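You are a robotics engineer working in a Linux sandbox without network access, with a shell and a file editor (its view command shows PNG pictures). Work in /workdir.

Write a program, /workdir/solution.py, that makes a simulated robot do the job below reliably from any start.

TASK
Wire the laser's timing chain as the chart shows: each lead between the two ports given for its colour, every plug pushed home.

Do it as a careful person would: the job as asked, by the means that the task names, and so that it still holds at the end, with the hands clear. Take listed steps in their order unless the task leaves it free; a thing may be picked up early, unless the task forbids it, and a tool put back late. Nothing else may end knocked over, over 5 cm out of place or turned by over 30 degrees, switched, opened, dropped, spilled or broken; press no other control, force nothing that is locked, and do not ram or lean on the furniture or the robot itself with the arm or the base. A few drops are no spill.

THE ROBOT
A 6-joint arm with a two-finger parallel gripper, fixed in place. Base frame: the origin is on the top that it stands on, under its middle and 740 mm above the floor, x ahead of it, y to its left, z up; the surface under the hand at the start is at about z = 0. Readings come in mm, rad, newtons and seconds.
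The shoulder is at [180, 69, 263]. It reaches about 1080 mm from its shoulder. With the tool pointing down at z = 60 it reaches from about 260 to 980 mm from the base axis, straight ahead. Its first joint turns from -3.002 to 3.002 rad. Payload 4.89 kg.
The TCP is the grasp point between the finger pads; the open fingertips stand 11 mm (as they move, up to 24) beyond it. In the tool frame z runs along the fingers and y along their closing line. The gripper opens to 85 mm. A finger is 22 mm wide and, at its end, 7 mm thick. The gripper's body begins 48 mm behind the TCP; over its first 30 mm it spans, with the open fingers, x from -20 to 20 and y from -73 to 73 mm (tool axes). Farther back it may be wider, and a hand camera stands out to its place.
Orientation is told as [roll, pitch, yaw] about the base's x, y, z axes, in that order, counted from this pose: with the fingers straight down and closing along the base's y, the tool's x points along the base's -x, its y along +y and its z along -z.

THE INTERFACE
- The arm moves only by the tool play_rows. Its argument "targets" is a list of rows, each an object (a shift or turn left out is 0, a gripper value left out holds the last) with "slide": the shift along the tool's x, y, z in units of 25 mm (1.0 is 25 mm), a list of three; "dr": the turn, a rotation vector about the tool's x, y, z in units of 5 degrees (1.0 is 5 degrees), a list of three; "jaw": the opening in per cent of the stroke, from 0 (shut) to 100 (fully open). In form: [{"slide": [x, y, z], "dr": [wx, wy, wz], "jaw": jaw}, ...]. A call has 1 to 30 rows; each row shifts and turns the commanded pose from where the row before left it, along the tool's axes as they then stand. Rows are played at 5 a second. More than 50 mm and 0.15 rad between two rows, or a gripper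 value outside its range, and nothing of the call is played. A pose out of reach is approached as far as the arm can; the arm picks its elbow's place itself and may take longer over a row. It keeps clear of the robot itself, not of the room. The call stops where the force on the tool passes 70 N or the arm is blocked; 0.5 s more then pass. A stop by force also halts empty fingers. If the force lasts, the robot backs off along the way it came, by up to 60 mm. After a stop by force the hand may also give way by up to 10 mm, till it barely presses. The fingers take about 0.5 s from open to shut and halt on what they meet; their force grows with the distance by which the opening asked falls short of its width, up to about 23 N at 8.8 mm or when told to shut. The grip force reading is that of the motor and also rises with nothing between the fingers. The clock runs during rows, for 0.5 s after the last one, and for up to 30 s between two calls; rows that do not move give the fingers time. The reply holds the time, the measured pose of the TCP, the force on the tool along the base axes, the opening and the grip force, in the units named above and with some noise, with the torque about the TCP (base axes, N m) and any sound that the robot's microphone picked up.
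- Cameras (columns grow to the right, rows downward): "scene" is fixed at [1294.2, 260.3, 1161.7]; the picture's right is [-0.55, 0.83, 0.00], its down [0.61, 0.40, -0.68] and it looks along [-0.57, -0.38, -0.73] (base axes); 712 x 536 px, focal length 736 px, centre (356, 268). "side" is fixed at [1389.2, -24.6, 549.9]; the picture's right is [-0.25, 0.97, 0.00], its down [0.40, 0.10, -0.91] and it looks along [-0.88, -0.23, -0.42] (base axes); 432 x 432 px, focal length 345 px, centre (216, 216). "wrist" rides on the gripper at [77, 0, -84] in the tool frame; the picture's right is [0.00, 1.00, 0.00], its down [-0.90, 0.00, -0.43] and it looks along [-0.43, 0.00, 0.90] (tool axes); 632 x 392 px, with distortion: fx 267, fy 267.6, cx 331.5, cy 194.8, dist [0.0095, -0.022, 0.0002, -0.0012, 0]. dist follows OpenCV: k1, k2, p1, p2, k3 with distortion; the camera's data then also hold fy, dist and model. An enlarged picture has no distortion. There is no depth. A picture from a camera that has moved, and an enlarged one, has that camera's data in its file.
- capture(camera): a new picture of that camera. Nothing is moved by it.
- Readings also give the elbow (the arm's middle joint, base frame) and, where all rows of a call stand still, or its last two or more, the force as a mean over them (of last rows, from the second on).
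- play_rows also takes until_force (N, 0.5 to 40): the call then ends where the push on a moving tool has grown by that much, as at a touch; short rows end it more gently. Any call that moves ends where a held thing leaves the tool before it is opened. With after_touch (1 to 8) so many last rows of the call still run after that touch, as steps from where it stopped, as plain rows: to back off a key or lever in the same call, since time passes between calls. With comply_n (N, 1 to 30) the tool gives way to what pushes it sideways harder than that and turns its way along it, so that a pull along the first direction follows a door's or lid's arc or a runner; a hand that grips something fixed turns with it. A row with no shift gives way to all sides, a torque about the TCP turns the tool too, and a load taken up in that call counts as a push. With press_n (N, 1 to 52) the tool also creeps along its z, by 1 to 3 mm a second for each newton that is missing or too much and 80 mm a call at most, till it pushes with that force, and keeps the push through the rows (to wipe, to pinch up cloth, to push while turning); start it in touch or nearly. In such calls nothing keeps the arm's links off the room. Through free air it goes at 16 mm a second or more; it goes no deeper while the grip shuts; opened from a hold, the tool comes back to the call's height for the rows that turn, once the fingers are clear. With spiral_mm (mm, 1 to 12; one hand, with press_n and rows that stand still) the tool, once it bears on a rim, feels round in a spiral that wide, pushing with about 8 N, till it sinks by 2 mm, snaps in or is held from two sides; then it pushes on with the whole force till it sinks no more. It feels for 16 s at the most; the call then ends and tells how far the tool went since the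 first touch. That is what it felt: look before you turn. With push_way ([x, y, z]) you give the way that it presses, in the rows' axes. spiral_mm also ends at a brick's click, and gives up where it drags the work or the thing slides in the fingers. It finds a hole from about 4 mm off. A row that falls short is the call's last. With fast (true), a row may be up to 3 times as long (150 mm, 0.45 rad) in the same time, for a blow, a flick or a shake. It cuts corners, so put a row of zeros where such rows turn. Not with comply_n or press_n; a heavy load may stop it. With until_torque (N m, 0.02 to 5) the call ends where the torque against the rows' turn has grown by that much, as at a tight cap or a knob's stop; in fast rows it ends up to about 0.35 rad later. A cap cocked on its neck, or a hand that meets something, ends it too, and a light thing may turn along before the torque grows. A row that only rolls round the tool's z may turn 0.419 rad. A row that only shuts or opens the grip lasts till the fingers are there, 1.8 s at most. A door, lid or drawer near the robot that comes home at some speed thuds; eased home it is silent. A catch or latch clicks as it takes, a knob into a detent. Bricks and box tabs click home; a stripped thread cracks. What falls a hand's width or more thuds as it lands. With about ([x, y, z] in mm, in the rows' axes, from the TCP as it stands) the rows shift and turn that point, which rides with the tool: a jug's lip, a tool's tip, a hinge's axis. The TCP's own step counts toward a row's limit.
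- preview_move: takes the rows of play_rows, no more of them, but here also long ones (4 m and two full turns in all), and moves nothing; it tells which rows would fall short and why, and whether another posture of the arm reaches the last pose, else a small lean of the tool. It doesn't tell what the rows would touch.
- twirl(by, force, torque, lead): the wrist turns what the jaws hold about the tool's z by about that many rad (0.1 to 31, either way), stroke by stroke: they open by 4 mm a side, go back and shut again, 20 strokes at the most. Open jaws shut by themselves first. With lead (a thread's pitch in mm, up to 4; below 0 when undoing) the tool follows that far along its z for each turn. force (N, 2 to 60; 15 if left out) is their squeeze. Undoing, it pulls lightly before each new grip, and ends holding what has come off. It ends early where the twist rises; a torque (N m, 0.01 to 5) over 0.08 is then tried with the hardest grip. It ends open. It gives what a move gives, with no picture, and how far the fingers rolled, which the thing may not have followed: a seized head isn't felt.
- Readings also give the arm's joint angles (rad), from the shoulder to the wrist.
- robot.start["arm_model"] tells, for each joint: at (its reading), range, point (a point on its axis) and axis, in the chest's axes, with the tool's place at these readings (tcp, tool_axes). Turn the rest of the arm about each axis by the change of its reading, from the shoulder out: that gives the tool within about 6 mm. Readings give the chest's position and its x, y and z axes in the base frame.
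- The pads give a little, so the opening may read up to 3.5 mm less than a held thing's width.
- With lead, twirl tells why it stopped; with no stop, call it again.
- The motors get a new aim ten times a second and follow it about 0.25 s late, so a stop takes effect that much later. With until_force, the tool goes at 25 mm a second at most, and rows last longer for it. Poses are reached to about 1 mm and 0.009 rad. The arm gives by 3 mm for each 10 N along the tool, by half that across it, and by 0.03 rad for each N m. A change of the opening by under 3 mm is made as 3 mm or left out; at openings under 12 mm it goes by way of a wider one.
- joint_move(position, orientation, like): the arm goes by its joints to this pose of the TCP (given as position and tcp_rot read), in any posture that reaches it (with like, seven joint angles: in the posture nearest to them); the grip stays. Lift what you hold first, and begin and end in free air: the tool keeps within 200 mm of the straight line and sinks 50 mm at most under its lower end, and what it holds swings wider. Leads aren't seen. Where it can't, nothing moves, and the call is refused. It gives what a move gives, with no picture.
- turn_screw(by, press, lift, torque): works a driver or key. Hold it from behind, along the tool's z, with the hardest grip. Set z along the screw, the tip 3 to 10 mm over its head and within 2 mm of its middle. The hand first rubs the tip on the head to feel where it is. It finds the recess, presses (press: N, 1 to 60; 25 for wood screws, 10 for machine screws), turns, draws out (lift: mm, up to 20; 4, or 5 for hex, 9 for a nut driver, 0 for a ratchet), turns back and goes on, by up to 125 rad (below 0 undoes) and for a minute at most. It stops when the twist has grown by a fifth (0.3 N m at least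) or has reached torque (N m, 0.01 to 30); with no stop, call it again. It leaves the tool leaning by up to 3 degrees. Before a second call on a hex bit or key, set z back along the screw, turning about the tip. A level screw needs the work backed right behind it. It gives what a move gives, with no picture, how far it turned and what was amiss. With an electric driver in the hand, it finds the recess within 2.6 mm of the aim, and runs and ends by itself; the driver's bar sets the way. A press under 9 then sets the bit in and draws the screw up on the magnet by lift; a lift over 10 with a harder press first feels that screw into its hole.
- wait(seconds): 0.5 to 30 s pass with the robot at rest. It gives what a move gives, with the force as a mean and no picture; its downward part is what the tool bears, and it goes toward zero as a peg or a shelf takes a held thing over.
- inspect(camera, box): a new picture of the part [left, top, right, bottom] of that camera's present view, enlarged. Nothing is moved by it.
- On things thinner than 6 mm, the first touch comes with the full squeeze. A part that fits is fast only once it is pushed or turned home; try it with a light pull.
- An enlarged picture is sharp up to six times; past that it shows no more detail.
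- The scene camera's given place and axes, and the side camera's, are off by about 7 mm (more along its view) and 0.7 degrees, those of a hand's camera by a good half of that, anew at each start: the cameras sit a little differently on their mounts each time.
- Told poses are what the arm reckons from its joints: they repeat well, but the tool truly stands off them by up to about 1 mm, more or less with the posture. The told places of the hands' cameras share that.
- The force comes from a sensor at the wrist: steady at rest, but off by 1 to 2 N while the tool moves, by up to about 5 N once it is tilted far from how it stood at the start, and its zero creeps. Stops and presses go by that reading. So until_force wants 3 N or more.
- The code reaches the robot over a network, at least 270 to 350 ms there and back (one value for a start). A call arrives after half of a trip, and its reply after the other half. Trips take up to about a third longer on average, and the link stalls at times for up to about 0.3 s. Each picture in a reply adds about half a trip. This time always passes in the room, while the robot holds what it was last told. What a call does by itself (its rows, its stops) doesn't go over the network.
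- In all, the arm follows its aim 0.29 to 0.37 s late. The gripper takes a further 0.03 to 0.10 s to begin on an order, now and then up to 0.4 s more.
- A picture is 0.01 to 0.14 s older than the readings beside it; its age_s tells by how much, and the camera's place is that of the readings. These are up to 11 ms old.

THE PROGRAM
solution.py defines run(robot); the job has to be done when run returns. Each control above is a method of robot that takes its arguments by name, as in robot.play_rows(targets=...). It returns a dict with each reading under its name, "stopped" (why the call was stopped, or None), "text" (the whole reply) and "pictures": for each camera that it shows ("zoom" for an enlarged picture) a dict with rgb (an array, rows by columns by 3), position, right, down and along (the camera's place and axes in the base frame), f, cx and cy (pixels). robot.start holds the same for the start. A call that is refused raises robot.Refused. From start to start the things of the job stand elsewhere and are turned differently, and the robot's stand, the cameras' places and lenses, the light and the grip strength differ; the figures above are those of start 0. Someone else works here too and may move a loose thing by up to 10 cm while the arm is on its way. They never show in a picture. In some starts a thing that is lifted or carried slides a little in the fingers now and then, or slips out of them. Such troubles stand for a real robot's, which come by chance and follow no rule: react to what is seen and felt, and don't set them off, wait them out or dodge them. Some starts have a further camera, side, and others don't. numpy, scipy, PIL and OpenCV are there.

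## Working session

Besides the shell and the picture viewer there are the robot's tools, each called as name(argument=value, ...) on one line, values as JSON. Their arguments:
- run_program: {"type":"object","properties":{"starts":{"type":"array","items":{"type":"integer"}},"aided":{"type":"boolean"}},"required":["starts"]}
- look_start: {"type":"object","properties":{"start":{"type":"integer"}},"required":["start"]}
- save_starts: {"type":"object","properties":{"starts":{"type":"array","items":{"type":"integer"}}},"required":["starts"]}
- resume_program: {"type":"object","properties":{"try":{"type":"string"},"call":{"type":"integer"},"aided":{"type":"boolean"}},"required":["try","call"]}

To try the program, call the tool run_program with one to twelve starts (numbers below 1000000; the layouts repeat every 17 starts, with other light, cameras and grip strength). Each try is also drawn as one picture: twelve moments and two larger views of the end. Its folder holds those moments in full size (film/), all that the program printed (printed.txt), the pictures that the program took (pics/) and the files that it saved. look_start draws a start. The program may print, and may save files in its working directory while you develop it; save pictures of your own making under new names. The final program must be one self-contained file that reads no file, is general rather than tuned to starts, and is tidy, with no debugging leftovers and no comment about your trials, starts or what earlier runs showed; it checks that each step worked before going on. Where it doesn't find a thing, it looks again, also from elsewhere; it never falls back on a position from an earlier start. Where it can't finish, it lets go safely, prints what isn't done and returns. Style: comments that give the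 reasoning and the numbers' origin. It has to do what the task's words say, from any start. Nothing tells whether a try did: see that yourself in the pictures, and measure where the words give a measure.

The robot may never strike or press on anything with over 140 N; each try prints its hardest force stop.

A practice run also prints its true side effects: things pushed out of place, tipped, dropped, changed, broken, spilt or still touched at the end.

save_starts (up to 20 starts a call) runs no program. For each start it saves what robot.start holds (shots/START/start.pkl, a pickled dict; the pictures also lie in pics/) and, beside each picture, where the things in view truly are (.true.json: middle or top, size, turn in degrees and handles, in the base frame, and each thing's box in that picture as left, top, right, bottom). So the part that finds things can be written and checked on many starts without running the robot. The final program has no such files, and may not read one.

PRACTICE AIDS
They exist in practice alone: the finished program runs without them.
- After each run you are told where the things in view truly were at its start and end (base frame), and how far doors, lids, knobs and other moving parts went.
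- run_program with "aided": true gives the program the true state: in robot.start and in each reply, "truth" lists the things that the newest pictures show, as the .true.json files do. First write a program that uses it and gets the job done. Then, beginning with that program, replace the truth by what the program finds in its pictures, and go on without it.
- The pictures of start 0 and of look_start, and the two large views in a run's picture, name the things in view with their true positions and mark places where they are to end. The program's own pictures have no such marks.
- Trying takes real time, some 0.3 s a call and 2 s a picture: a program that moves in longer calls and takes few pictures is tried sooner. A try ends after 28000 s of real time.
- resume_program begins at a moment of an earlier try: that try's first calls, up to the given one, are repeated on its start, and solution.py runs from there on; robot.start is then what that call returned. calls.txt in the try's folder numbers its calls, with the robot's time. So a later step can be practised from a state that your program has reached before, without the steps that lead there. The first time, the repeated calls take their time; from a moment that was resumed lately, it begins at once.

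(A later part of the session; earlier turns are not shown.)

```bash
cd /workdir/dev; cat parts/40_arm.py
```

```text
# ------------------------------------------------------------------------------------------------ the arm

TOOL_DOWN = np.diag([-1.0, 1.0, -1.0])
UPPER_ARM, FOREARM = 425.0, 392.0  # as the arm's model tells them, like the wrist's offsets in `Links`

# The robot stops its parts short of one another. The least distances that it allows between their centre lines were
# fitted to previews of moves, to about 3 mm: from the upper arm, the forearm, the column, the mast and the foot plate.
KEPT_APART = {
    "forearm": (None, None, 148, 80, 63),
    "first wrist": (None, None, 120, 100, 75),
    "second wrist": (144, None, None, 100, None),
    "hand": (120, 107, 110, 90, 57),
    "knuckles": (70, 69, 80, 60, 30),
    "camera": (70, 40, 80, 60, 31),
    "fingers": (None, None, None, None, 12),
}
MAST = np.array([-98.0, -168.0, 0.0])
PLATE = ([0.0, -37.5, 78.0], [141.0, 167.5, 18.0])  # its middle and half its size
# Shifts and turns that are tried on a pose to get it clear of something; none is downward, where the leads lie.
NUDGES = np.random.default_rng(0).normal(size=(60, 6)) * [30, 30, 25, 0.25, 0.15, 0.1]
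NUDGES[:, 2] = np.abs(NUDGES[:, 2])


@dataclass(frozen=True)
class Pose:
    """A pose of the TCP. The camera is at the hand's back, and `heading` is the level way to its front.

    `tilt` swings the fingers forward from straight down; `roll` then turns the hand about the heading.
    """
    place: np.ndarray
    heading: float
    tilt: float = 0.0
    roll: float = 0.0

    @staticmethod
    def of(place, axes):
        heading, roll, pitch = Rotation.from_matrix(axes @ TOOL_DOWN).as_euler("ZXY")
        return Pose(np.array(place, float), heading, -pitch, roll)

    @cached_property
    def axes(self):
        """The tool's axes as columns."""
        return tool_axes([self])[0]

    def to_base(self, tool_points):
        return self.place + np.asarray(tool_points) @ self.axes.T

    def to_tool(self, points):
        return (np.asarray(points) - self.place) @ self.axes

    def moved(self, shift, heading=0.0, tilt=0.0, roll=0.0):
        return Pose(self.place + shift, self.heading + heading, self.tilt + tilt, self.roll + roll)

    def putting(self, tool_point, at):
        """The same attitude, placed so that this point of the tool comes to lie there."""
        return replace(self, place=at - self.axes @ tool_point)

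    def turn_to(self, other):
        return math.hypot(other.heading - self.heading, other.tilt - self.tilt) + abs(other.roll - self.roll)

    def apart(self, other):
        """A distance between poses, in which a turn counts by how far it takes the camera."""
        return math.dist(self.place, other.place) + 100 * self.turn_to(other)

    def toward(self, other, share):
        return self.moved((other.place - self.place) * share, (other.heading - self.heading) * share,
                          (other.tilt - self.tilt) * share, (other.roll - self.roll) * share)


def tool_axes(poses):
    return Rotation.from_euler("ZXY", [(pose.heading, pose.roll, -pose.tilt) for pose in poses]).as_matrix() @ TOOL_DOWN


def steps_along(start, way, step, turn):
    """Poses along the way, at most so far and so much turned from one another."""
    steps = []
    for a, b in zip([start] + way, way):
        count = max(1, math.ceil(math.dist(a.place, b.place) / step), math.ceil(a.turn_to(b) / turn))
        steps += [a.toward(b, (i + 1) / count) for i in range(count)]
    return steps


def rows_for(start, steps):
    return [{"slide": (a.to_tool(b.place) / 25).tolist(),
             "dr": (Rotation.from_matrix(a.axes.T @ b.axes).as_rotvec() / deg(5)).tolist()}
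            for a, b in zip([start] + steps, steps)]


def box_points(xs, ys, zs):
    """Points about 6 mm apart on the surface of a box."""
    points = grid(*(np.linspace(a, b, 2 + int(abs(b - a) / 6)) for a, b in (xs, ys, zs)))
    return points[((points == points.min(0)) | (points == points.max(0))).any(1)]


@cache
def hand_points(opening):
    """The hand's outline in the tool frame, for openings up to 45 mm, measured on pictures and by light touches."""
    y = opening / 2
    finger = np.concatenate([
        box_points((-11, 11), (y, y + FINGER_THICKNESS), (-13, FINGER_END)),  # pad
        box_points((-7, 7), (y + FINGER_THICKNESS, y + 13), (-13, 17)),       # its back
        box_points((-15, 15), (y, y + 18), (-38, -13)),                       # lower knuckle
        box_points((-20, 20), (0, y + 14), (-88, -38)),                       # inner link
        box_points((-14, 14), (y + 18, y + 35), (-45, -19)),                  # outer link, in three steps
        box_points((-14, 14), (y + 18, 56 + y / 3), (-80, -45)),
        box_points((-14, 14), (56, 65 + y / 3), (-80, -71)),
    ])
    angle, z = grid(np.linspace(0, math.tau, 32), np.linspace(-200, -100, 11)).T
    return np.concatenate([finger, finger * [1, -1, 1],
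                           np.column_stack([40 * np.cos(angle), 40 * np.sin(angle), z]),  # body
                           box_points((-52.3, -32), (-18, 18), (-123, -83)),              # box at the front
                           box_points((64, 98), (-15, 15), (-118, -82))])                 # camera


class Links:
    """Where the arm's joints are, with the elbow up, in each of these poses."""

    def __init__(self, arm, poses):
        self.places, self.axes = np.array([pose.place for pose in poses]), tool_axes(poses)
        along, closing = self.axes[..., 2], self.axes[..., 1]
        self.wrist = self.places - along * arm.tool_length  # where the last two axes cross
        x, y, _ = (self.wrist - arm.pivot).T
        self.swing = np.arctan2(y, x) - np.arcsin(np.minimum(134 / np.maximum(np.hypot(x, y), 1), 1))
        self.side = np.column_stack([-np.sin(self.swing), np.cos(self.swing), 0 * x])  # the shoulder's axis
        inward = unit(np.cross(self.side, along))
        zero = np.cross(along, inward)
        self.twist = np.arctan2(dot(np.cross(zero, closing), along), dot(zero, closing))  # the last joint's angle
        self.fifth = self.wrist + 100 * inward
        self.fourth = self.fifth - 127 * self.side
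        self.shoulder = arm.pivot + 7 * self.side
        self.span = np.linalg.norm(self.fourth - self.shoulder, axis=1)
        lift = np.arccos(np.clip((UPPER_ARM ** 2 + self.span ** 2 - FOREARM ** 2) / (2 * UPPER_ARM * self.span), -1, 1))
        out = unit(self.fourth - self.shoulder)
        self.elbow = self.shoulder + UPPER_ARM * (np.cos(lift) * out.T + np.sin(lift) * np.cross(out, self.side).T).T

    def to_base(self, tool_points):
        """An array of poses by points by coordinates."""
        return self.places[:, None] + np.asarray(tool_points, float) @ self.axes.transpose(0, 2, 1)


def between(start, end, count):
    return np.linspace(start, end, count, axis=1)


class Arm:
    """Moves the arm by poses, and takes the hand camera's pictures."""

    def __init__(self, robot):
        self.robot = robot
        self.reading = robot.start
        model = robot.start["arm_model"]
        points, axes = np.array(model["point"]), np.array(model["axis"])
        self.pivot = points[0] + robot.start["chest position"]
        self.tool_length = math.dist(points[5] + axes[5] * ((points[6] - points[5]) @ axes[5]), model["tcp"])
        self.twist_limit = model["range"][6][1] - deg(2)
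        self.wide = View(robot.start["pictures"]["wrist"])
        self.camera_place = self.now.to_tool(self.wide.told_place)
        self.camera_axes = self.wide.told_axes @ self.now.axes
        self.camera_error = np.zeros(6)
        self.bench = None
        self.held = None  # the plug between the fingers, in the tool frame

    @property
    def now(self):
        axes = Rotation.from_euler("xyz", self.reading["tcp_rot"]).as_matrix() @ TOOL_DOWN
        return self.unwound([Pose.of(self.reading["position"], axes)])[0]

    @property
    def force(self):
        return np.array(self.reading.get("mean force", self.reading["ft_force"]), float)

    @property
    def width(self):
        return self.reading["grip_width"]

    def unwound(self, poses):
        """The poses with their headings counted so that going evenly between them keeps the last joint in range."""
        links = Links(self, poses)
        return [replace(pose, heading=heading + wrap(pose.heading - heading))
                for pose, heading in zip(poses, links.swing - links.twist)]

    # ---- what is in the way

    def clearance(self, poses, opening=OPEN, enough=20.0, load=None):
        """How far the hand, the wrist and a plug `load` stay from everything but loose leads, in each pose."""
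        links, hand = Links(self, poses), hand_points(round(opening))
        if load is not None:
            hand = np.concatenate([hand, load.at(np.array([0.0, BOOT_END]))])
        points = links.to_base(hand)
        # The wrist's housings, as balls of 55 mm radius.
        balls = np.concatenate([between(links.wrist, links.fifth, 3), between(links.fifth, links.fourth - 13 * links.side, 3)], 1)
        return np.min([self.bench.distance(points, enough).min(1),
                       points[:, hand[:, 2] < -13, 2].min(1),  # only the pads may come near the bench top
                       np.minimum(self.bench.distance(balls, enough + 55), balls[..., 2]).min(1) - 55], 0)

    def leeway(self, poses):
        """How far the arm stays from where it would meet itself or a joint's end, in each pose."""
        links = Links(self, poses)
        elbow, fourth = links.elbow - 21 * links.side, links.fourth - 21 * links.side
        parts = {"forearm": between(elbow, fourth, 12),
                 "first wrist": between(links.fourth - 10 * links.side, links.fifth - 5 * links.side, 5),
                 "second wrist": between(links.fifth + 0.09 * (links.wrist - links.fifth), links.wrist, 4),
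                 "hand": links.to_base(grid([0], [0], np.linspace(-20, 137, 5) - self.tool_length)),
                 "knuckles": links.to_base(grid([0], [-46, 0, 46], [-46, -86])),
                 "camera": links.to_base([[77, 0, -100]]),
                 "fingers": links.to_base(grid([0], [-20, 20], [10]))}
        bodies = [(from_line, (links.shoulder + 130 * links.side)[:, None], (links.elbow + 130 * links.side)[:, None]),
                  (from_line, elbow[:, None], fourth[:, None]),
                  (from_line, self.pivot * [1, 1, 0], self.pivot - 12 * UP),
                  (from_line, MAST, MAST + 1500 * UP),
                  (from_box, *PLATE)]
        gaps = [distance(parts[name], *body).min(1) - least for name, leasts in KEPT_APART.items()
                for (distance, *body), least in zip(bodies, leasts) if least]
        return np.min(gaps + [UPPER_ARM + FOREARM - 15 - links.span, 150 * (self.twist_limit - np.abs(links.twist))], 0)

    def is_clear(self, poses, clearance, leeway=0.0, opening=OPEN):
        return self.leeway(poses).min() >= leeway and self.clearance(poses, opening, clearance + 1).min() >= clearance

    def reaches(self, way):
        """Whether the arm can follow this way. Where that is a near thing, the robot is asked."""
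        start, way = self.now, self.unwound(way)
        if self.leeway(steps_along(start, way, 15.0, 0.1)).min() > 12:
            return True
        for coarse in (1, 1.5, 2.5, 5, 10):  # a preview takes 30 rows at most
            steps = steps_along(start, way, 40 * coarse, 0.2 * coarse)
            if len(steps) <= 30:
                break
        try:
            return not self.robot.preview_move(targets=rows_for(start, steps)).get("would fall short")
        except self.robot.Refused:
            return False

    def route(self, start, goal, caution=5.0):
        """A way between two poses that keeps 12 mm off things and `caution` off the arm's limits; or None."""
        start, goal = self.unwound([start, goal])
        opening = min(max(self.width, OPEN), 45)

        def room(poses):
            return np.minimum(self.clearance(poses, opening, load=self.held), self.leeway(poses) + 12 - caution)

        # Either end may be in a tight place; from there the margin has to grow by and by.
        ends = list(zip((start, goal), room([start, goal]) - 1.5))

        def spare(poses):
            return room(poses) - [min(12, *(at_end + 0.05 * pose.apart(end) for end, at_end in ends)) for pose in poses]

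        def mend(a, b, depth):
            """Go straight, or else round the worst place of the straight way."""
            steps = steps_along(a, [b], 12.0, 0.08)
            spares = spare(steps)
            if spares.min() >= 0:
                return [b]
            for spread in (0.5, 1.2, 3)[:3 * depth]:
                trials = self.unwound([steps[spares.argmin()].moved(nudge[:3], *nudge[3:]) for nudge in spread * NUDGES])
                trials = list(itertools.compress(trials, spare(trials) >= 5 * spread))
                via = min(trials, key=lambda pose: a.apart(pose) + pose.apart(b), default=None)
                first = via and mend(a, via, depth - 1)
                second = first and mend(via, b, depth - 1)
                if second:
                    return first + second
            return None

        return mend(start, goal, 3)

    def way_to(self, goal, via=(), then=()):
        """A way by the poses `via` to the goal, from where the arm can go on by `then`; or None."""
        via = list(via)
        for caution in (5.0, 12.0):
            way = self.route(via[-1] if via else self.now, goal, caution)
            if not way:
                break
            if self.reaches(via + way + list(then)):
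                return via + way
        return None

    # ---- moving

    def _play(self, steps, jaw=None, **options):
        start = self.now
        while steps:
            part, steps = steps[:30], steps[30:]
            rows = rows_for(start, part)
            if jaw is not None:
                rows[0]["jaw"] = 100 * jaw / STROKE
            self.reading = self.robot.play_rows(targets=rows, **options)
            if self.reading["stopped"] or "short" in self.reading["text"]:
                return False
            start = part[-1]
        return True

    def move(self, way, step=45.0, **options):
        """Go through these poses, `step` mm a row; True if nothing stopped the arm."""
        # The arm lags by 0.3 s and would cut the corners, so it stands still for a row at each.
        way = [pose for pose in self.unwound(way) for _ in range(2)][:-1]
        return self._play(steps_along(self.now, way, step, 0.14), **options)

    def feel_along(self, way, limit):
        """Go through these poses unless something holds the hand back by `limit`; True if it got to the end."""
        steps = steps_along(self.now, self.unwound(way), 20.0, 0.14)
        while True:
            start, width = self.now, self.width
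            if self._play(steps, until_force=limit):
                return True
            # The sensor's zero wanders as the hand tilts. Such a stop doesn't come again at once, a real one does.
            now = self.now
            if not self.reading["stopped"] or start.apart(now) < 12 or self.width < width - 2:
                return False
            nearest = int(np.argmin([now.apart(pose) for pose in steps]))
            steps = steps_along(now, steps[min(nearest + 1, len(steps) - 1):], 25.0, 0.145)

    def grip(self, opening):
        self.reading = self.robot.play_rows(targets=[{"jaw": 100 * opening / STROKE}])

    def rest(self):
        """Stand still for a moment; the force then read is a mean."""
        self.reading = self.robot.wait(seconds=0.5)

    def travel(self, goals, clearance=15.0, **how):
        """Go to the first of these poses that is clear and in reach; True if the arm got there."""
        for goal in goals:
            way = self.way_to(goal) if self.is_clear([goal], clearance, 3) else None
            if way:
                return self.move(way, **how)
        return False

    # ---- looking

    def viewpoint(self, target, heading, elevation, distance, drop=0.0):
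        """The pose that looks at the target along this heading, so steeply down and from so far.

        The target then lies by `drop` off the picture's middle, away from the fingers.
        """
        steepness = math.atan2(self.camera_axes[2, 2], -self.camera_axes[2, 0])
        sight = level(heading) * math.cos(elevation) - UP * math.sin(elevation)
        return Pose(target, heading, steepness - elevation + drop).putting(self.camera_place, target - sight * distance)

    def viewpoints(self, target, heading, elevation, distance, drop=0.0):
        """That viewpoint, and then others less and less like it, for where it is out of reach."""
        changes = grid([0, -15, 15, -30, -45, -60], [0, 7, -7, -14], [0, 30, 70], [0, -10, 10])
        for aside, steeper, farther, lower in changes[np.argsort(np.abs(changes) @ [1 / 15, 1 / 7, 1 / 30, 1 / 10])]:
            yield self.viewpoint(target, heading + deg(aside), elevation + deg(steeper), distance + farther, drop + deg(lower))

    def look(self, points=None):
        """A picture of the hand camera, enlarged to these points if any are given, with the TCP's pose as `pose`."""
        box = None
        if points is not None:
            now = self.now
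            self.wide.told_axes, self.wide.told_place = self.camera_axes @ now.axes.T, now.to_base(self.camera_place)
            self.wide.correct(self.camera_error)
            pixels, size = self.wide.project(np.reshape(points, (-1, 3))), np.array(self.wide.rgb.shape[1::-1])
            pixels = np.clip(pixels, 0, size)
            # Keep the picture's own proportions; enlarging more than six times shows nothing more.
            half = size * min(max((np.ptp(pixels, axis=0) / size).max(), 1 / 6), 1) / 2
            middle = np.clip((pixels.min(0) + pixels.max(0)) / 2, half, size - half)
            if half[0] < 0.4 * size[0]:
                box = [round(v) for v in (*(middle - half), *(middle + half))]
        if box:
            picture = self.robot.inspect(camera="wrist", box=box)["pictures"]["zoom"]
        else:
            picture = self.robot.capture(camera="wrist")["pictures"]["wrist"]
        view = View(picture, self.camera_error)
        axes = view.told_axes.T @ self.camera_axes
        view.pose = Pose.of(view.told_place - axes @ self.camera_place, axes)
        return view
```

```bash
cd /workdir/dev; cat parts/50_plugs.py
```

```text
# -------------------------------------------------------------------------------------------------- plugs

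# The leads' hues against the grey bench, as angles in the plane of `chroma`. They scatter by 5 degrees.
HUES = {"red": deg(2), "orange": deg(29), "yellow": deg(56), "green": deg(135), "blue": deg(-141)}


def chroma(rgb):
    """Colour without lightness, as complex numbers. It is made of logarithms, so a cast only adds a constant."""
    red, green, blue = np.moveaxis(np.log(np.asarray(rgb, np.float32) + 12), -1, 0)
    return red - (green + blue) / 2 + 0.866j * (green - blue)


def ink(rgb, colour, cast):
    """How strongly each pixel has a lead's colour: about 0.5 to 1 on it. For white it is the lightness."""
    tint = chroma(rgb) - cast
    if colour == "white":
        return (np.log(rgb.mean(-1) + 12) - 1.5 * np.maximum(np.abs(tint) - 0.12, 0)).astype(np.float32)
    tint = tint * np.exp(-1j * HUES[colour])
    tolerance = deg(30 if colour in ("green", "blue") else 14)  # red, orange and yellow are 27 degrees apart
    return (np.abs(tint) * np.exp(-(np.angle(tint) / tolerance) ** 4)).astype(np.float32)


@dataclass(eq=False)
class Plug:
    colour: str
    tip: np.ndarray
    axis: np.ndarray  # from the cable toward the tip
    score: float = 0.0
    view: View = None   # the picture from above that it was found in,
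    cable: tuple = ()   # its cable as traced there,
    under: tuple = ()   # and the colours of the leads that lie on that

    def at(self, back):
        """The point of its axis so far behind the tip."""
        return self.tip - np.multiply.outer(back, self.axis)

    @property
    def is_seen(self):
        return np.any(self.score)

    @property
    def middle(self):
        return self.at((COLLAR_END + BARREL_END) / 2)

    @property
    def heading(self):
        return math.atan2(self.axis[1], self.axis[0])

    @property
    def pitch(self):
        return math.asin(self.axis[2])

    def in_tool(self, pose):
        return replace(self, tip=pose.to_tool(self.tip), axis=self.axis @ pose.axes)

    def in_base(self, pose):
        return replace(self, tip=pose.to_base(self.tip), axis=pose.axes @ self.axis)


def find_plugs(view, bench, cast):
    """The plugs that lie on the bench in a picture from above, to about 2 mm."""
    height, width = view.rgb.shape[:2]
    spots = view.at_height(grid(np.linspace(0, width, 9), np.linspace(0, height, 9)), PLUG_RADIUS)
    spots = bench.row.to_local(spots[np.linalg.norm(spots - view.place, axis=1) < 2.2 * view.place[2]])
    us, ns = (np.arange(low, high, 1.5) for low, high in zip(spots.min(0)[:2], spots.max(0)[:2]))
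    places = bench.row.to_base(grid(us, ns, [PLUG_RADIUS])).reshape(len(us), len(ns), 3)
    pixels = view.project(places)
    rgb = sample(blur(view.rgb, max(0.5, 0.5 * view.scale(places.mean((0, 1))))), pixels)
    images = {}
    for colour in CHART:
        image = ink(rgb, colour, cast)
        if colour == "white":
            ground = cv2.medianBlur(rgb.mean(2).astype(np.uint8), 25)
            image = np.maximum(image - np.log(ground + np.float32(12)), 0)
        image[~view.shows(pixels, 2)] = 0
        strength = cv2.dilate(blur(image, 1.3), np.ones((9, 9), np.uint8))
        images[colour] = np.minimum(image / np.maximum(strength, 0.2 if colour == "white" else 0.4), 1)
    # Where another lead shows, this one may lie under it.
    hidden = 0.6 * np.minimum(sum(images.values()), 1)
    # A plug from above, as points (behind the barrel's middle, aside) that have its colour or haven't.
    along = np.linspace(-10, 10, 7)
    parts = [grid(along, [-4.5, 4.5]), grid(np.linspace(14, 35, 8), [-1, 1]),  # barrel, boot and cable
             grid(along, [-9.5, 9.5]), grid([18, 22, 26], [-6.5, 6.5]),        # beside them
             grid([-33, -36, -39], [-1, 1]), grid([-15, -18], [-5, 5])]        # before the pin, collar
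    weights = np.concatenate([np.full(len(part), weight / len(part))
                              for part, weight in zip(parts, (0.75, 0.25, -0.4, -0.3, -0.15, -0.2))])
    back, aside = np.concatenate(parts).T / 1.5
    found = []
    for colour, image in images.items():
        layers = np.dstack([np.maximum(image, hidden), image])
        # A barrel is the only part of a lead that is wide enough to stay strong under this blur.
        for cell in peaks(blur(image, 2.7), 0.5, 4)[:12]:
            if bench.distance(places[tuple(cell)]) < 3:
                continue
            best = np.array([*cell, 0.0])
            for trials in (grid(np.arange(-6, 7, 1.5), np.arange(-6, 7, 1.5), np.radians(np.arange(0, 360, 12))),
                           grid(np.arange(-1.5, 1.6, 0.5), np.arange(-1.5, 1.6, 0.5), np.radians(np.arange(-9, 10, 3)))):
                row, column, turn = (best + trials).T[..., None]
                values = sample(layers, np.stack([column - back * np.sin(turn) + aside * np.cos(turn),
                                                  row - back * np.cos(turn) - aside * np.sin(turn)], -1))
                score = np.where(weights > 0, values[..., 0], values[..., 1]) @ weights
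                best = best + trials[score.argmax()]
            axis = level(bench.row.turn + best[2])
            middle = bench.row.to_base([us[0] + 1.5 * best[0], ns[0] + 1.5 * best[1], PLUG_RADIUS])
            plug = Plug(colour, middle + axis * (COLLAR_END + BARREL_END) / 2, axis, float(score.max()), view)
            if plug.score > 0.6 and view.shows(view.project(plug.at([0, BOOT_END])), 4).all():
                found.append(plug)
    return distinct(found)


def distinct(plugs):
    """The best of each group of findings that are too near together to be different plugs."""
    kept = []
    for plug in sorted(plugs, key=lambda plug: -plug.score):
        if all(math.dist(plug.middle[:2], other.middle[:2]) > 11 for other in kept):
            kept.append(plug)
    return kept


def mark_leads(view, cast, wired):
    """Masks for a picture from above: each lead, "any" of them, the "wired" ones, and what is as "thick" as a plug."""
    rgb = blur(view.rgb, 1.0)
    light, tint = rgb.mean(2), np.abs(chroma(rgb) - cast)
    ground = cv2.medianBlur(light.astype(np.uint8), 41)
    leads = ((tint > 0.3) | (light + 12 > 1.3 * (ground + 12.0))).astype(np.uint8)
    size = 2 * round(4 * view.focal[0] / view.place[2]) + 1  # 8 mm on the bench
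    masks = {colour: ink(rgb, colour, cast) > 0.4 for colour in HUES} | {"white": leads & (tint < 0.2), "any": leads}
    masks["wired"] = np.any([masks[colour] for colour in wired] + [0 * leads], 0)
    masks["thick"] = cv2.morphologyEx(leads, cv2.MORPH_OPEN, cv2.getStructuringElement(cv2.MORPH_ELLIPSE, (size, size)))
    return {name: mask.astype(np.uint8) for name, mask in masks.items()}


def trace_cable(plug, cast, length=220.0, step=10.0):
    """Points and forward directions of the cable behind a plug, as far as its picture shows it."""
    view = plug.view
    image = blur(ink(blur(view.rgb, 0.7), plug.colour, cast), 0.8)
    # A cable is what stands out from its surroundings as a thin line.
    image = np.minimum(cv2.morphologyEx(image, cv2.MORPH_TOPHAT, np.ones((15, 15), np.uint8)), 0.4)
    place, heading, trace = plug.at(BOOT_END), plug.heading + math.pi, []
    # Look three steps ahead along arcs, so that the trace goes straight on where cables cross.
    arcs = grid(np.radians(np.arange(-16, 17, 2)), np.arange(-0.02, 0.021, 0.005))
    ahead = np.arange(1, 3 * step + 1)
    while len(trace) * step < length:
        headings = heading + arcs[:, :1] + arcs[:, 1:] * ahead
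        points = place + np.cumsum(np.stack([np.cos(headings), np.sin(headings), 0 * headings], -1), axis=1)
        pixels = view.project(points)
        score = (sample(image, pixels) * view.shows(pixels, 2)).mean(1) - 0.1 * np.abs(arcs[:, 0])
        best = score.argmax()
        if score[best] < 0.13:
            break
        place, heading = points[best, int(step) - 1], headings[best, int(step) - 1]
        trace.append((place, -level(heading)))
    return trace


def lying_across(plug, line):
    """The colours of the leads that hide a part of this line along a plug or its cable, in the plug's picture."""
    points = np.concatenate([np.linspace(a, b, round(math.dist(a, b))) for a, b in zip(line, line[1:])])
    pixels = plug.view.project(points)
    return {colour for colour in CHART if colour != plug.colour and sample(plug.view.leads[colour], pixels).sum() >= 3}


def plug_edges():
    """A plug's edges as rows (part, behind the tip, radius, angle round from the camera's side, way, in ink).

    The colour, or else the lightness, falls off across an edge: way 0 is sideways, 1 toward the tip, -1 back.
    """
    sides, arc = [-math.pi / 2, math.pi / 2], np.radians(np.linspace(-60, 60, 13))
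    boot = grid(np.linspace(44, 51, 6), sides)
    return np.concatenate([
        grid([0], np.linspace(19, 39, 11), [PLUG_RADIUS], [-math.pi / 2], [0], [1]),   # the barrel's sides
        grid([1], np.linspace(19, 39, 11), [PLUG_RADIUS], [math.pi / 2], [0], [1]),
        grid([2], [COLLAR_END], [PLUG_RADIUS], arc, [1], [1]),                         # its border with the collar
        [(3, back, np.interp(back, [BARREL_END, BOOT_END], BOOT_RADII), side, 0, 1) for back, side in boot],
        grid([4], [BARREL_END - 0.2], [PLUG_RADIUS - 0.2], arc, [-1], [0]),            # its shaded rear face
        grid([5], [BARREL_END], [BOOT_RADII[0]], arc[::2], [1], [0]),
        grid([6], [BOOT_END], [BOOT_RADII[1]], arc[::2], [-1], [0]),                   # the boot's shaded end
    ])


PLUG_EDGES = plug_edges()


def edge_pixels(plug, view, outward=0.0):
    """Where the view shows the plug's edges, or points so far across them."""
    _, back, radius, angle, way, _ = PLUG_EDGES.T
    middle = plug.at(back)
    toward = view.place - middle
    toward -= np.outer(toward @ plug.axis, plug.axis)
    distance = np.linalg.norm(toward, axis=1)
    angle = np.where(way == 0, np.sign(angle) * np.arccos(radius / distance), angle)  # where the ray grazes
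    spoke = unit(toward) * np.cos(angle)[:, None] + np.cross(plug.axis, unit(toward)) * np.sin(angle)[:, None]
    across = np.where(way[:, None] == 0, spoke, np.outer(way, plug.axis))
    return view.project(middle + spoke * radius[:, None] + across * outward)


def fit_plug(guess, views, cast, spread, up=UP, reaches=(4.0, 2.0, 1.0)):
    """Fit a plug to its edges in enlarged pictures; its score is the share of each part's edges that are met.

    `spread` tells how far the guess may be out: along, aside and up (mm), in heading and in pitch.
    """
    aside = unit(np.cross(up, guess.axis))
    axes = np.array([guess.axis, aside, np.cross(guess.axis, aside)])

    def placed(x):
        axis = unit(np.array([1.0, x[3], x[4]]) @ axes)
        return replace(guess, tip=guess.middle + x[:3] @ axes + axis * (COLLAR_END + BARREL_END) / 2, axis=axis)

    images = []
    for view in views:
        rgb = blur(view.rgb, max(0.7, 0.15 * view.scale(guess.middle)))
        images.append((ink(rgb, guess.colour, cast), np.log(rgb.mean(2) + 12)))
    part, in_ink = PLUG_EDGES[:, 0], PLUG_EDGES[:, 5:] > 0
    x = np.zeros(5)
    for reach in reaches:
        plug, marks = placed(x), []
        for view, (inked, light) in zip(views, images):
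            pixels, scale = edge_pixels(plug, view), view.scale(plug.middle)
            normals = unit(edge_pixels(plug, view, 0.1) - pixels)
            offsets = np.linspace(-reach, reach, 61)
            line = pixels[:, None] + normals[:, None] * offsets[:, None] * scale
            fall = -np.gradient(np.where(in_ink, sample(inked, line), sample(light, line)), offsets, axis=1)
            best = fall.argmax(1)
            clear = (best > 0) & (best < 60) & (fall.max(1) > 0.12) & view.shows(pixels, 3)
            marks.append((view, line[np.arange(len(line)), best], normals / scale, clear))

        def misses(x):
            plug = placed(x)
            return np.array([np.where(clear, ((edge_pixels(plug, view) - found) * normals).sum(1), 9.0)
                             for view, found, normals, clear in marks])

        # The edges count by Cauchy's weights, so that a cable across the plug doesn't drag the fit.
        soft = 0.2 * reach
        fit = least_squares(lambda x: np.append(np.sign(m := misses(x)) * np.sqrt(np.log1p((m / soft) ** 2)), x / spread),
                            x, x_scale=spread)
        x = fit.x
    met = np.abs(misses(x)) < 0.5
    return replace(placed(x), score=np.array([met[:, part == index].mean() for index in np.unique(part)]))


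def held_edges():
    """The edges that a plug shows between the pads: points (behind the tip, aside, up), and points just across them."""
    def circle(back, radius, angles, further, wider):
        angles = np.radians(angles)
        return [np.column_stack([0 * angles + b, r * np.sin(angles), r * np.cos(angles)])
                for b, r in ((back, radius), (back + further, radius + wider))]

    flank = np.linspace(85, 130, 6)
    parts = [circle(COLLAR_END, PLUG_RADIUS, np.linspace(-65, 65, 19), -0.1, 0.1),
             circle(BARREL_END - 0.5, PLUG_RADIUS - 0.12, np.linspace(-60, 60, 13), -0.1, 0.1),
             circle(BARREL_END - 0.5, PLUG_RADIUS - 0.12, np.append(flank, -flank), 0, 0.1)]
    parts += [circle(back, np.interp(back, [BARREL_END, BOOT_END], BOOT_RADII) - 0.1, np.array([-90, 90]), 0, 0.1)
              for back in np.linspace(47.5, 51.5, 5)]
    return [np.concatenate(points) for points in zip(*parts)]


def fit_held(guess, view, cast, reach=1.0):
    """Fit a held plug, in the tool frame, to a picture; its score is how clearly its edges show, from 0 to 1.

    The pads leave it free to slide along (10 mm), to sink (5 mm) and to swing (24 degrees): `reach` scales these.
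    """
    edges, across = held_edges()
    pivot = guess.at(30.0)
    tilt = math.asin(guess.axis[2])

    def frames(x):
        along, rise, swing, aside = np.atleast_2d(x).T
        axis = np.column_stack([-np.cos(tilt + swing), 0 * swing, np.sin(tilt + swing)])
        up = np.cross([0, -1, 0], axis)
        return pivot + axis * (30 + along[:, None]) + up * rise[:, None] + np.outer(aside, [0, 1, 0]), axis, up

    def pixels(x, points):
        tip, axis, up = (v[:, None] for v in frames(x))
        return view.project(view.pose.to_base(tip - axis * points[:, :1] + points[:, 1:2] * [0, 1, 0] + up * points[:, 2:]))

    best = np.zeros(4)
    scale = view.scale(view.pose.to_base(pivot))
    # Seen from the camera, sinking looks much like sliding back; only the plug's size tells them apart.
    sight = unit(pivot - view.pose.to_tool(view.place))
    sight = np.array([sight @ guess.axis, sight @ np.cross([0, -1, 0], guess.axis), 0, 0])
    ways = np.array([[-sight[1], sight[0], 0, 0], sight, [0, 0, deg(3), 0], [0, 0, 0, 1]])
    for soft, counts, steps in ((0.5, (round(14 * reach), round(3 * reach), round(11 * reach), 1), (0.5, 2.5, 0.7, 0.7)),
                                (0.25, (3, 4, 4, 2), (0.2, 1.0, 0.25, 0.25)), (0.15, (2, 4, 3, 2), (0.1, 0.4, 0.12, 0.1))):
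        rgb = blur(view.rgb, soft * scale)
        image = np.dstack([np.log(rgb + 12), ink(rgb, guess.colour, cast)])
        trials = best + grid(*(np.arange(-count, count + 1) * step for count, step in zip(counts, steps))) @ ways
        normals = unit(pixels(best, across) - pixels(best, edges)) * soft * scale
        places = pixels(trials, edges)
        fall = sample(image, places - normals) - sample(image, places + normals)
        # Light and shade vary, so any change counts; but at the collar it has to be the lead's colour that ends.
        contrast = np.where(edges[:, 0] == COLLAR_END, 2 * np.maximum(fall[..., 3], 0), np.linalg.norm(fall[..., :3], axis=-1))
        clear = (contrast / (contrast + 0.35)).mean(1)
        index = (clear - np.abs(trials @ np.linalg.inv(ways)) @ [0.002, 0.012, 0.005, 0]).argmax()  # the least slip wins a tie
        best = trials[index]
    tip, axis, _ = frames(best)
    return Plug(guess.colour, tip[0], axis[0], clear[index])
```

```bash
cd /workdir/dev; sed -n 1,370p parts/70_job.py
```

```text
# ------------------------------------------------------------------------------------------------ the job

CORNER = np.array([FINGER_HALF_WIDTH, 0.0, FINGER_END])  # the fingers' lowest edge while the hand leans back
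DEEP = PLUG_RADIUS - 1.0                        # that edge goes so far below a plug's axis: to 1 mm over the bench,
SHALLOW = PLUG_RADIUS - 2 * CABLE_RADIUS - 0.1  # or just over the cables that lie on it
LEAD_LENGTH = 550.0
LEG = 280.0  # a lead at rest is a hairpin, with its bend so far behind the tips
SNAG = 6.0   # a seated plug comes out at 8.5 N, so no lead is pulled harder than this
HOME = 2.2   # a plug that has snapped in is seen within this of its place; one that hasn't stands out by 4.5 mm or more
SNUG = 1.0   # and within this when it is seen squarely from above, unless a pull has made it slide
GIVE = 0.27  # mm by which the arm gives for each newton
MOST_TRIES = 12  # failures allowed for each lead
COLOURS = {port: colour for colour, ports in CHART.items() for port in ports}
# Places (u, n) before the row to look down on when a plug is missing, the likeliest first, and how steeply.
LOOKOUTS = [(-130, 130, 85), (70, 130, 85), (70, 300, 85), (-130, 300, 85), (-130, 450, 85), (120, 450, 85), (270, 150, 85),
            (-330, 130, 85), (-300, 380, 85), (300, 320, 85), (-60, 40, 60), (200, 50, 60), (-280, 50, 60),
            (-200, 180, 62), (20, 200, 62)]


class Mishap(Exception):
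    """A step didn't work, but may when it is tried afresh."""


@dataclass(frozen=True)
class Hold:
    """A way to hold a plug: the hand leans back by `tilt`; its lowest edge is `back` behind the tip, `sink` under it."""
    tilt: float
    back: float
    sink: float

    @property
    def cost(self):
        """How far it is from the firmest hold, which has 17 mm of the barrel between the pads."""
        return abs(self.tilt - 20) / 7 + abs(self.back - 38) / 5 + 2 * (self.sink < DEEP)

    def plug(self, colour):
        """The plug so held, in the tool frame."""
        axis = np.array([-math.cos(deg(self.tilt)), 0.0, math.sin(deg(self.tilt))])
        return Plug(colour, CORNER + self.sink * np.cross([0, -1, 0], axis) + self.back * axis, axis)


HOLDS = sorted([Hold(tilt, back, DEEP) for tilt in (20, 16, 14, 12, 8) for back in (38, 44, 50)]
               + [Hold(tilt, back, DEEP) for tilt, back in ((27, 32), (27, 38), (13, 52), (12, 53))]
               + [Hold(tilt, back, SHALLOW) for tilt, back in ((12, 39), (12, 44), (8, 39), (8, 44), (17, 32.5))],
               key=lambda hold: hold.cost)
# Ways to take a plug: (cost, hold, yaw, roll). The shutting fingers turn a plug by a few degrees, which helps at the last
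# joint's end. In a shallow hold the hand can also lean away from a panel, till the lower finger meets the bench.
GRASPS = sorted(((hold.cost + abs(yaw) / 6 + abs(roll) / 10, hold, yaw, roll) for hold in HOLDS for yaw in (0, 7, -7, 14, -14)
                 for roll in ((0, 9, -9, 17, -17) if hold.sink == SHALLOW else (0,))), key=lambda grasp: grasp[0])
# Ways in to a port: their cost, and the tip's first and last place (u, n, z) before it. Where the robot's own foot leaves
# little room, the hand rolls aside and comes in along the panel.
ENTRIES = ((0, (0, 66, 25), (0, 16, 0)), (1, (0, 16, 55), (0, 8, 0)), (1.5, (90, 23, 25), (0, 8, 0)),
           (3, (90, 13, 15), (0, 3, 0)), (3, (70, 6, 35), (0, 3, 0)))
ROLLS = (0, -10, 10, -20, 20, -25, -30, -35, -40, -50, -55, -60, -65)
# Where none of these fits, the hand lies as flat as the bench allows, brings the tip by these places (u, n, z) to the
# port's mouth, and swings about it a little to pass between the panel and the foot.
FLAT = deg(-71)
SQUEEZE = ((90, 10, 15), (12, 3, 0), (1.3, 1, 0))
SWINGS = np.radians(np.arange(-5, 5.1, 0.25))


def posing(held, tip, heading, pitch=0.0, roll=0.0):
    """The hand's pose that puts a held plug's tip there, pointing that way."""
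    return Pose(tip, heading, math.asin(held.axis[2]) + pitch, roll).putting(held.tip, tip)


def swung(pose, centre, angle):
    """The pose turned about the vertical through this centre."""
    return replace(pose, place=centre + Rotation.from_rotvec(angle * UP).apply(pose.place - centre),
                   heading=pose.heading + angle)


def opening_for(radius, skew):
    """The opening that clears something round by 3 mm a side when the fingers stand so many degrees askew to it."""
    return max(2 * radius / math.cos(deg(skew)) + 2 * FINGER_HALF_WIDTH * math.tan(deg(abs(skew))) + 6, 15.0)


class Job:
    def __init__(self, arm, bench):
        self.arm, self.bench = arm, bench
        self.cast = None  # the grey bench's chroma in the hand camera's pictures
        self.loose = []   # the plugs on the bench, as last seen
        self.views = []   # the pictures from above, the newest first
        self.recent = []  # those taken since a lead was last touched
        self.spots = []   # and the places that they were meant to show
        self.docking = {}  # what `docking_cost` has worked out
        self.waits = {}   # port: the ports that its plug would shut off
        self.cramped = set()  # the ports that the hand has to squeeze in to
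        self.failures = dict.fromkeys(CHART, 0)
        self.awkward = []  # the plugs that couldn't be taken as they lay
        self.missed = []   # the poses in which the fingers didn't get what they came for
        self.proud = set()  # the ports whose plugs were last seen standing out

    # ---- finding plugs

    def look_down(self, spot, elevation=85):
        """Look at the bench round this spot from above, and bring the list of loose plugs up to date."""
        arm = self.arm
        self.spots.append(spot)
        sides = sorted(itertools.product((0, 30, -30, 60, -60, 90, -90), (0, 5, -8, -16, -25), (320, 370)),
                       key=lambda side: abs(side[0]) / 30 + abs(side[1]) / 4 + side[2] / 50)
        if not arm.travel(arm.viewpoint(spot * [1, 1, 0], self.bench.row.inward - deg(aside), deg(elevation + steeper),
                                        distance, deg(16)) for aside, steeper, distance in sides):
            return
        # This part of the picture is free of the fingers.
        view = View(arm.robot.inspect(camera="wrist", box=[150, 0, 512, 225])["pictures"]["zoom"], arm.camera_error)
        if self.cast is None:
            tints = chroma(view.rgb)
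            self.cast = np.median(tints.real) + 1j * np.median(tints.imag)
        view.leads = mark_leads(view, self.cast, {COLOURS[port] for port in self.bench.filled})
        self.views.insert(0, view)
        self.recent.append(view)
        keep("down", self, view)
        found = [plug for plug in find_plugs(view, self.bench, self.cast) if plug.score > 0.7 and not self.is_seated(plug)]
        for plug in found:
            plug.cable = trace_cable(plug, self.cast)
            plug.under = lying_across(plug, [plug.at(COLLAR_END + 2), plug.at(BOOT_END)] + [place for place, _ in plug.cable])
        # An older finding stands unless this picture shows that the plug has moved since.
        older = [plug for plug in self.loose if all(math.dist(plug.middle, other.middle) > 11 for other in found)
                 and (plug.view in self.recent or not view.shows(view.project(plug.at([-5, 70])), 10).all())]
        plugs = sorted(found + older, key=lambda plug: (plug.view not in self.recent, -plug.score))
        self.loose = [plug for colour, ports in CHART.items()
                      for plug in [plug for plug in plugs if plug.colour == colour][:len(set(ports) - self.bench.filled)]]

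    def is_seated(self, plug):
        """Whether this finding is one of the plugs in the ports, mistaken for one that lies on the bench."""
        place = plug.view.at_height(plug.view.project(plug.middle), PORT_HEIGHT)
        return any(math.dist(place, self.seated(port).middle) < 15
                   and (COLOURS[port] == plug.colour or plug.colour == "white") for port in self.bench.filled)

    def lost_end(self, colour):
        """A stand-in for a plug that isn't found, where its cable is seen farthest from the lead's ports; or None."""
        ports = np.mean([self.bench.port(port) for port in set(CHART[colour]) & self.bench.filled or CHART[colour]], 0)
        ends = []
        for view in self.recent:
            places = view.at_height(np.argwhere(view.leads[colour] > view.leads["thick"])[::5, ::-1], PLUG_RADIUS)
            before = (self.bench.row.to_local(places)[:, 1] > 10) & (self.bench.distance(places) > 10)
            ends += [(place, view) for place in places[before] if math.dist(place, ports) < LEAD_LENGTH - BOOT_END]
        tried = []
        for place, view in sorted(ends, key=lambda end: -math.dist(end[0], ports)):
            if len(tried) < 40 and all(math.dist(place, other) > 15 for other in tried):
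                tried.append(place)
                plugs = [Plug(colour, place + BOOT_END * level(heading), level(heading), view=view)
                         for heading in np.radians(np.arange(0, 360, 30))]
                for plug in plugs:
                    plug.cable = trace_cable(plug, self.cast)
                plug = max(plugs, key=lambda plug: len(plug.cable))
                if len(plug.cable) >= 8:  # no speck or glint is 80 mm long
                    return plug
        return None

    def seated(self, port, out=0.0):
        """The plug in this port, so far from home."""
        normal = self.bench.panel(port).axes[1]
        return Plug(COLOURS[port], self.bench.port(port) + normal * (out - PIN_END), -normal)

    def view_of(self, points):
        """The newest picture from above that shows all these points, or None."""
        return next((view for view in self.views if view.shows(view.project(points)).all()), None)

    def clutter(self, place):
        """The share of the bench round this place that leads cover."""
        points = place + grid(*[np.arange(-36, 37, 3)] * 2, [0])
        view = self.view_of(points)
        return sample(view.leads["any"], view.project(points)).mean() if view else 0.02

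    def crowding(self, pose, opening, place, direction, radius):
        """How much of the room under and between the fingers is taken by other things than this round one, 0 to 1."""
        reach = opening / 2 + FINGER_THICKNESS
        # The pads' ends, and their backs as far as these can't just shoulder a plug aside.
        points = pose.to_base(np.concatenate([grid(np.arange(-11, 14, 2), np.linspace(1 - reach, reach - 1, 27), [FINGER_END]),
                                              grid(np.arange(-7, 8, 2), [-reach - 3, -reach - 1, reach + 1, reach + 3], [17])]))
        view = self.view_of(points)
        if view is None:
            return 0.01
        # (mask, the height at which to look, how high such a thing gets): a wired lead may hang in the air.
        layers = [("any", radius, 2 * CABLE_RADIUS - 0.7), ("thick", radius, 2 * PLUG_RADIUS - 1.5)]
        layers += [("wired", height, height + 5) for height in (10, 25, PORT_HEIGHT)]
        taken = []
        for mask, height, top in layers:
            pixels = view.project(points * [1, 1, 0] + height * UP)
            beside = np.abs((view.at_height(pixels, radius) - place) @ np.cross(UP, direction)) > radius + 2
            taken.append(sample(view.leads[mask], pixels) * beside * (points[:, 2] < top))
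        return np.any(taken, 0).mean()

    # ---- planning

    def room(self, poses):
        """What these poses leave round the shut hand. Leeway counts for more, as the robot keeps a margin of its own."""
        return np.minimum(self.arm.clearance(poses, 2 * PLUG_RADIUS, 5), self.arm.leeway(poses) + 1.5)

    def at_port(self, port, held, roll, place):
        """The pose with the held plug's tip at this place (u, n, z) from the port."""
        panel = self.bench.panel(port)
        tip = self.bench.port(port) + np.asarray(place) @ panel.axes
        if port not in self.cramped:
            return posing(held, tip, panel.inward, roll=roll)
        poses = [posing(held, tip, panel.inward, swing, roll) for swing in SWINGS]
        return poses[np.argmax(self.room(poses) - 20 * np.abs(SWINGS))]

    def docks(self, port, held, slack=0.0):
        """Ways to bring a held plug home, the roomy ones first: (cost, [entry, just before the port, ..., home])."""
        arm = self.arm
        if port in self.cramped:
            way = [self.at_port(port, held, FLAT, place) for place in (*SQUEEZE, (0, -PIN_END, 0))]
            if self.room(steps_along(way[0], way, 10.0, 1.0)).min() > 0.6 - slack / 4:
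                yield 9, way
            return
        for (tight, leeway), roll in itertools.product(((0, 6), (3, -slack)), ROLLS):
            home = self.at_port(port, held, deg(roll), (0, -PIN_END, 0))
            for cost, *places in ENTRIES if arm.is_clear([home], 2.5 - slack / 3, leeway) else ():
                way = [self.at_port(port, held, deg(roll), place) for place in places]
                if arm.is_clear(steps_along(way[0], way, 25.0, 1.0), 4 - slack / 3, leeway):
                    yield tight + abs(roll) / 10 + cost, way + [home]

    def docking_cost(self, port, hold):
        key = port, hold, port in self.cramped, frozenset(other for other in self.bench.filled if self.are_neighbours(port, other))
        if key not in self.docking:
            self.docking[key] = next(self.docks(port, hold.plug(COLOURS[port])), [math.inf])[0]
        return self.docking[key]

    def are_neighbours(self, port, other):
        return math.dist(self.bench.port(port), self.bench.port(other)) < 190

    def way_in(self, port, held, via, slack):
        """A way by these poses that ends with the held plug just before the port, from where it can go home; or None."""
        for _, (entry, *rest) in itertools.islice(self.docks(port, held, slack), 8):
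            way = self.arm.way_to(entry, via, then=rest)
            if way:
                return way + rest[:1]
        return None

    def plan_order(self):
        """Find the ports that the hand can get at, and those that it needs their neighbours' room for."""
        def cost(port, filled):
            self.bench.filled = filled
            return next((hold.cost + cost for hold in HOLDS if (cost := self.docking_cost(port, hold)) < math.inf), 99)

        self.cramped = {port for port in COLOURS if cost(port, set()) == 99}
        alone = {port: cost(port, set()) for port in COLOURS}
        self.waits = {port: set() for port in COLOURS if alone[port] < 99}
        losses = {(port, other): cost(port, {other}) - alone[port]
                  for port, other in itertools.permutations(self.waits, 2) if self.are_neighbours(port, other)}
        self.bench.filled = set()
        for (port, other), loss in losses.items():
            if loss > max(losses[other, port], 1.5):
                self.waits[other].add(port)
        note("costs", {port: round(cost, 1) for port, cost in alone.items() if cost}, {port: waits for port, waits in self.waits.items() if waits})

    def wanted(self, port):
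        return port in self.waits and port not in self.bench.filled and self.failures[COLOURS[port]] < MOST_TRIES

    def open_ports(self, colour):
        """The ports to fill now. A lead isn't begun while its other end would have to lie about and get buried."""
        ports = list(filter(self.wanted, CHART[colour]))
        return [] if any(self.wanted(other) and other not in ports for port in ports for other in self.waits[port]) else ports

    def grasps(self, plug, port):
        """Ways to take this plug where it lies and bring it to this port, the best first: (cost, hold, pose, opening)."""
        tip = plug.tip + UP * max(PLUG_RADIUS - plug.middle[2], 0)
        for cost, hold, yaw, roll in GRASPS:
            pose = posing(hold.plug(plug.colour), tip, plug.heading, plug.pitch, deg(roll))
            pose, opening = swung(pose, plug.at(hold.back - 9), deg(yaw)), opening_for(PLUG_RADIUS, yaw)
            covered = plug.view and lying_across(plug, plug.at(np.array([max(hold.back - 24, COLLAR_END + 2), hold.back + 2])))
            if not covered and self.crowding(pose, opening, tip, plug.axis, PLUG_RADIUS) < 0.018 \
                    and self.docking_cost(port, hold) < math.inf and self.can_come_down(pose, opening):
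                yield cost, hold, pose, opening

    def can_come_down(self, pose, opening):
        return all(pose.apart(other) > 6 for other in self.missed) \
            and self.arm.is_clear([pose.moved(UP * up) for up in (0, 20, 40, 60)], 3.5, 2, opening)

    def setbacks(self, plug):
        """How often this plug couldn't be taken as it lies."""
        return sum(other.colour == plug.colour and math.dist(other.tip, plug.tip) < 6 for other in self.awkward)

    def burying(self, colour, plugs):
        """Over how many of these plugs this lead would arch when it is wired; those close to a panel count double."""
        places = np.reshape([(plug.middle - self.bench.port(port)) @ self.bench.panel(port).axes.T
                             for port in self.open_ports(colour) for plug in plugs if plug.colour != colour], (-1, 3))
        return sum(((np.abs(places[:, 0]) < 45) & (places[:, 1] < n)).sum() for n in (70, 130))

    def choose(self):
        """The plug to take next and its port, or None if no wanted plug is known."""
        options = []
        for plug in self.loose:
            mates = [other for other in self.loose if other.colour == plug.colour and other is not plug]
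            # A lead that lies on this one would be dragged along, so it comes first, unless it would then bury this one.
            covered = any(len(self.open_ports(colour)) == 2 and not self.burying(colour, [plug] + mates)
                          for other in [plug] + mates for colour in other.under)
            for port in self.open_ports(plug.colour):
                grasp, place = not self.setbacks(plug) and next(self.grasps(plug, port), None), self.bench.port(port)
                # Plugs near the panels come first, as wired leads would cover them; a begun lead is finished.
                cost = self.bench.distance(plug.tip, 500) + 0.2 * math.dist(plug.tip, place) + (15 * grasp[0] if grasp else 200) \
                    - 900 * any(other in self.bench.filled for other in CHART[plug.colour]) + 250 * covered \
                    + 110 * self.burying(plug.colour, self.loose) \
                    + 60 * (self.setbacks(plug) + max(self.failures[plug.colour] - 2, 0))
                for mate in mates:
                    # A lead is a springy hairpin. Unless the move opens it, it drives the other plug under this one.
                    side = np.cross(UP, plug.axis + mate.axis + 1e-3)
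                    opening = (place - mate.tip) @ unit(side) * np.sign((plug.middle - mate.middle) @ side)
                    cost += np.clip(90 - opening, 0, 200) * (math.dist(plug.tip, mate.tip) < 130)
                options.append((cost, plug, port))
        return min(options, key=lambda option: option[0])[1:] if options else None

    # ---- taking plugs

    def measure(self, plug, poses, opening):
        """Look at a loose plug from two sides of these poses, ending above it; returns its exact place."""
        arm, views = self.arm, []
        for shifts in ((50, -50, 30, -30), (0,)):
            goals = [pose.moved(UP * 60 + level(pose.heading + math.pi / 2) * shift) for pose in poses for shift in shifts]
            if arm.travel(goals, clearance=3.5, jaw=opening):
                views.append(arm.look([around(plug.at(5), 14), around(plug.at(50), 14)]))
        if not views:
            return plug
        # The plug may be propped up on cables, or have been found the wrong way round.
        pixel = plug.view.project(plug.middle)
        best = None
        for height, way in ((0, 1), (0, -1), (5, 1), (10, 1), (16, 1), (24, 1)):
            middle = plug.view.at_height(pixel, PLUG_RADIUS + height)
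            guess = replace(plug, tip=middle + way * (plug.tip - plug.middle), axis=way * plug.axis)
            fitted = fit_plug(guess, views, self.cast, np.array([4, 3, 1.0 + height / 4, deg(6), deg(3 + height)]))
            if best is None or fitted.score.sum() > best.score.sum():
                best = fitted
            if best.score[:4].min() > 0.7:
                break
        note("  measured", best.middle.round(1), round(math.degrees(best.pitch), 1), len(views), best.score)
        if best.score[:4].mean() < 0.55:
            raise Mishap("the plug is not where it was seen")
        return best

    def take(self, pose, opening, play, widths):
        """Come down on a thing, at most `play` short of this pose, and shut the fingers on it; returns where."""
        arm = self.arm
        way = arm.way_to(pose.moved(UP * 40), then=[pose])
        self.missed.append(pose)
        if not way or not arm.move(way, jaw=opening):
            raise Mishap("the hand can't get there")
        self.recent, self.spots = [], []
        if not arm.move([pose], until_force=SNAG) and arm.now.place[2] > pose.place[2] + play:
            raise Mishap("the fingers came down on something")
        arm.grip(0)
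        if not widths[0] < arm.width < widths[1]:
            raise Mishap(f"the fingers shut to {arm.width} mm")
        self.missed.pop()
        pose = arm.now
        # The fingers may bear on the bench, and the end of that pressure would be felt as a pull on the lead.
        arm.move([pose.moved(4 * UP)])
        return pose

    def pick(self, plug, port):
        """Take a loose plug for this port; False if the hand can't get at it."""
        arm = self.arm
        first = [] if self.setbacks(plug) else list(itertools.islice(self.grasps(plug, port), 3))
        self.awkward.append(plug)
        if not first:
            return False
        exact = self.measure(plug, [pose for _, _, pose, _ in first], first[0][3])
        hopeless = set()
        for _, hold, pose, opening in itertools.islice(self.grasps(exact, port), 40):
            above = pose.moved(UP * 55)
            if hold in hopeless or not arm.way_to(above, then=[pose]):
                continue
            if not self.way_in(port, hold.plug(plug.colour), [above], slack=0):
                hopeless.add(hold)
                continue
            note("  hold", hold, round(math.degrees(wrap(pose.heading - exact.heading))), round(math.degrees(pose.roll)))
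            # The pads centre the plug and line it up; the rest of its place in the hand stays as it lay.
```

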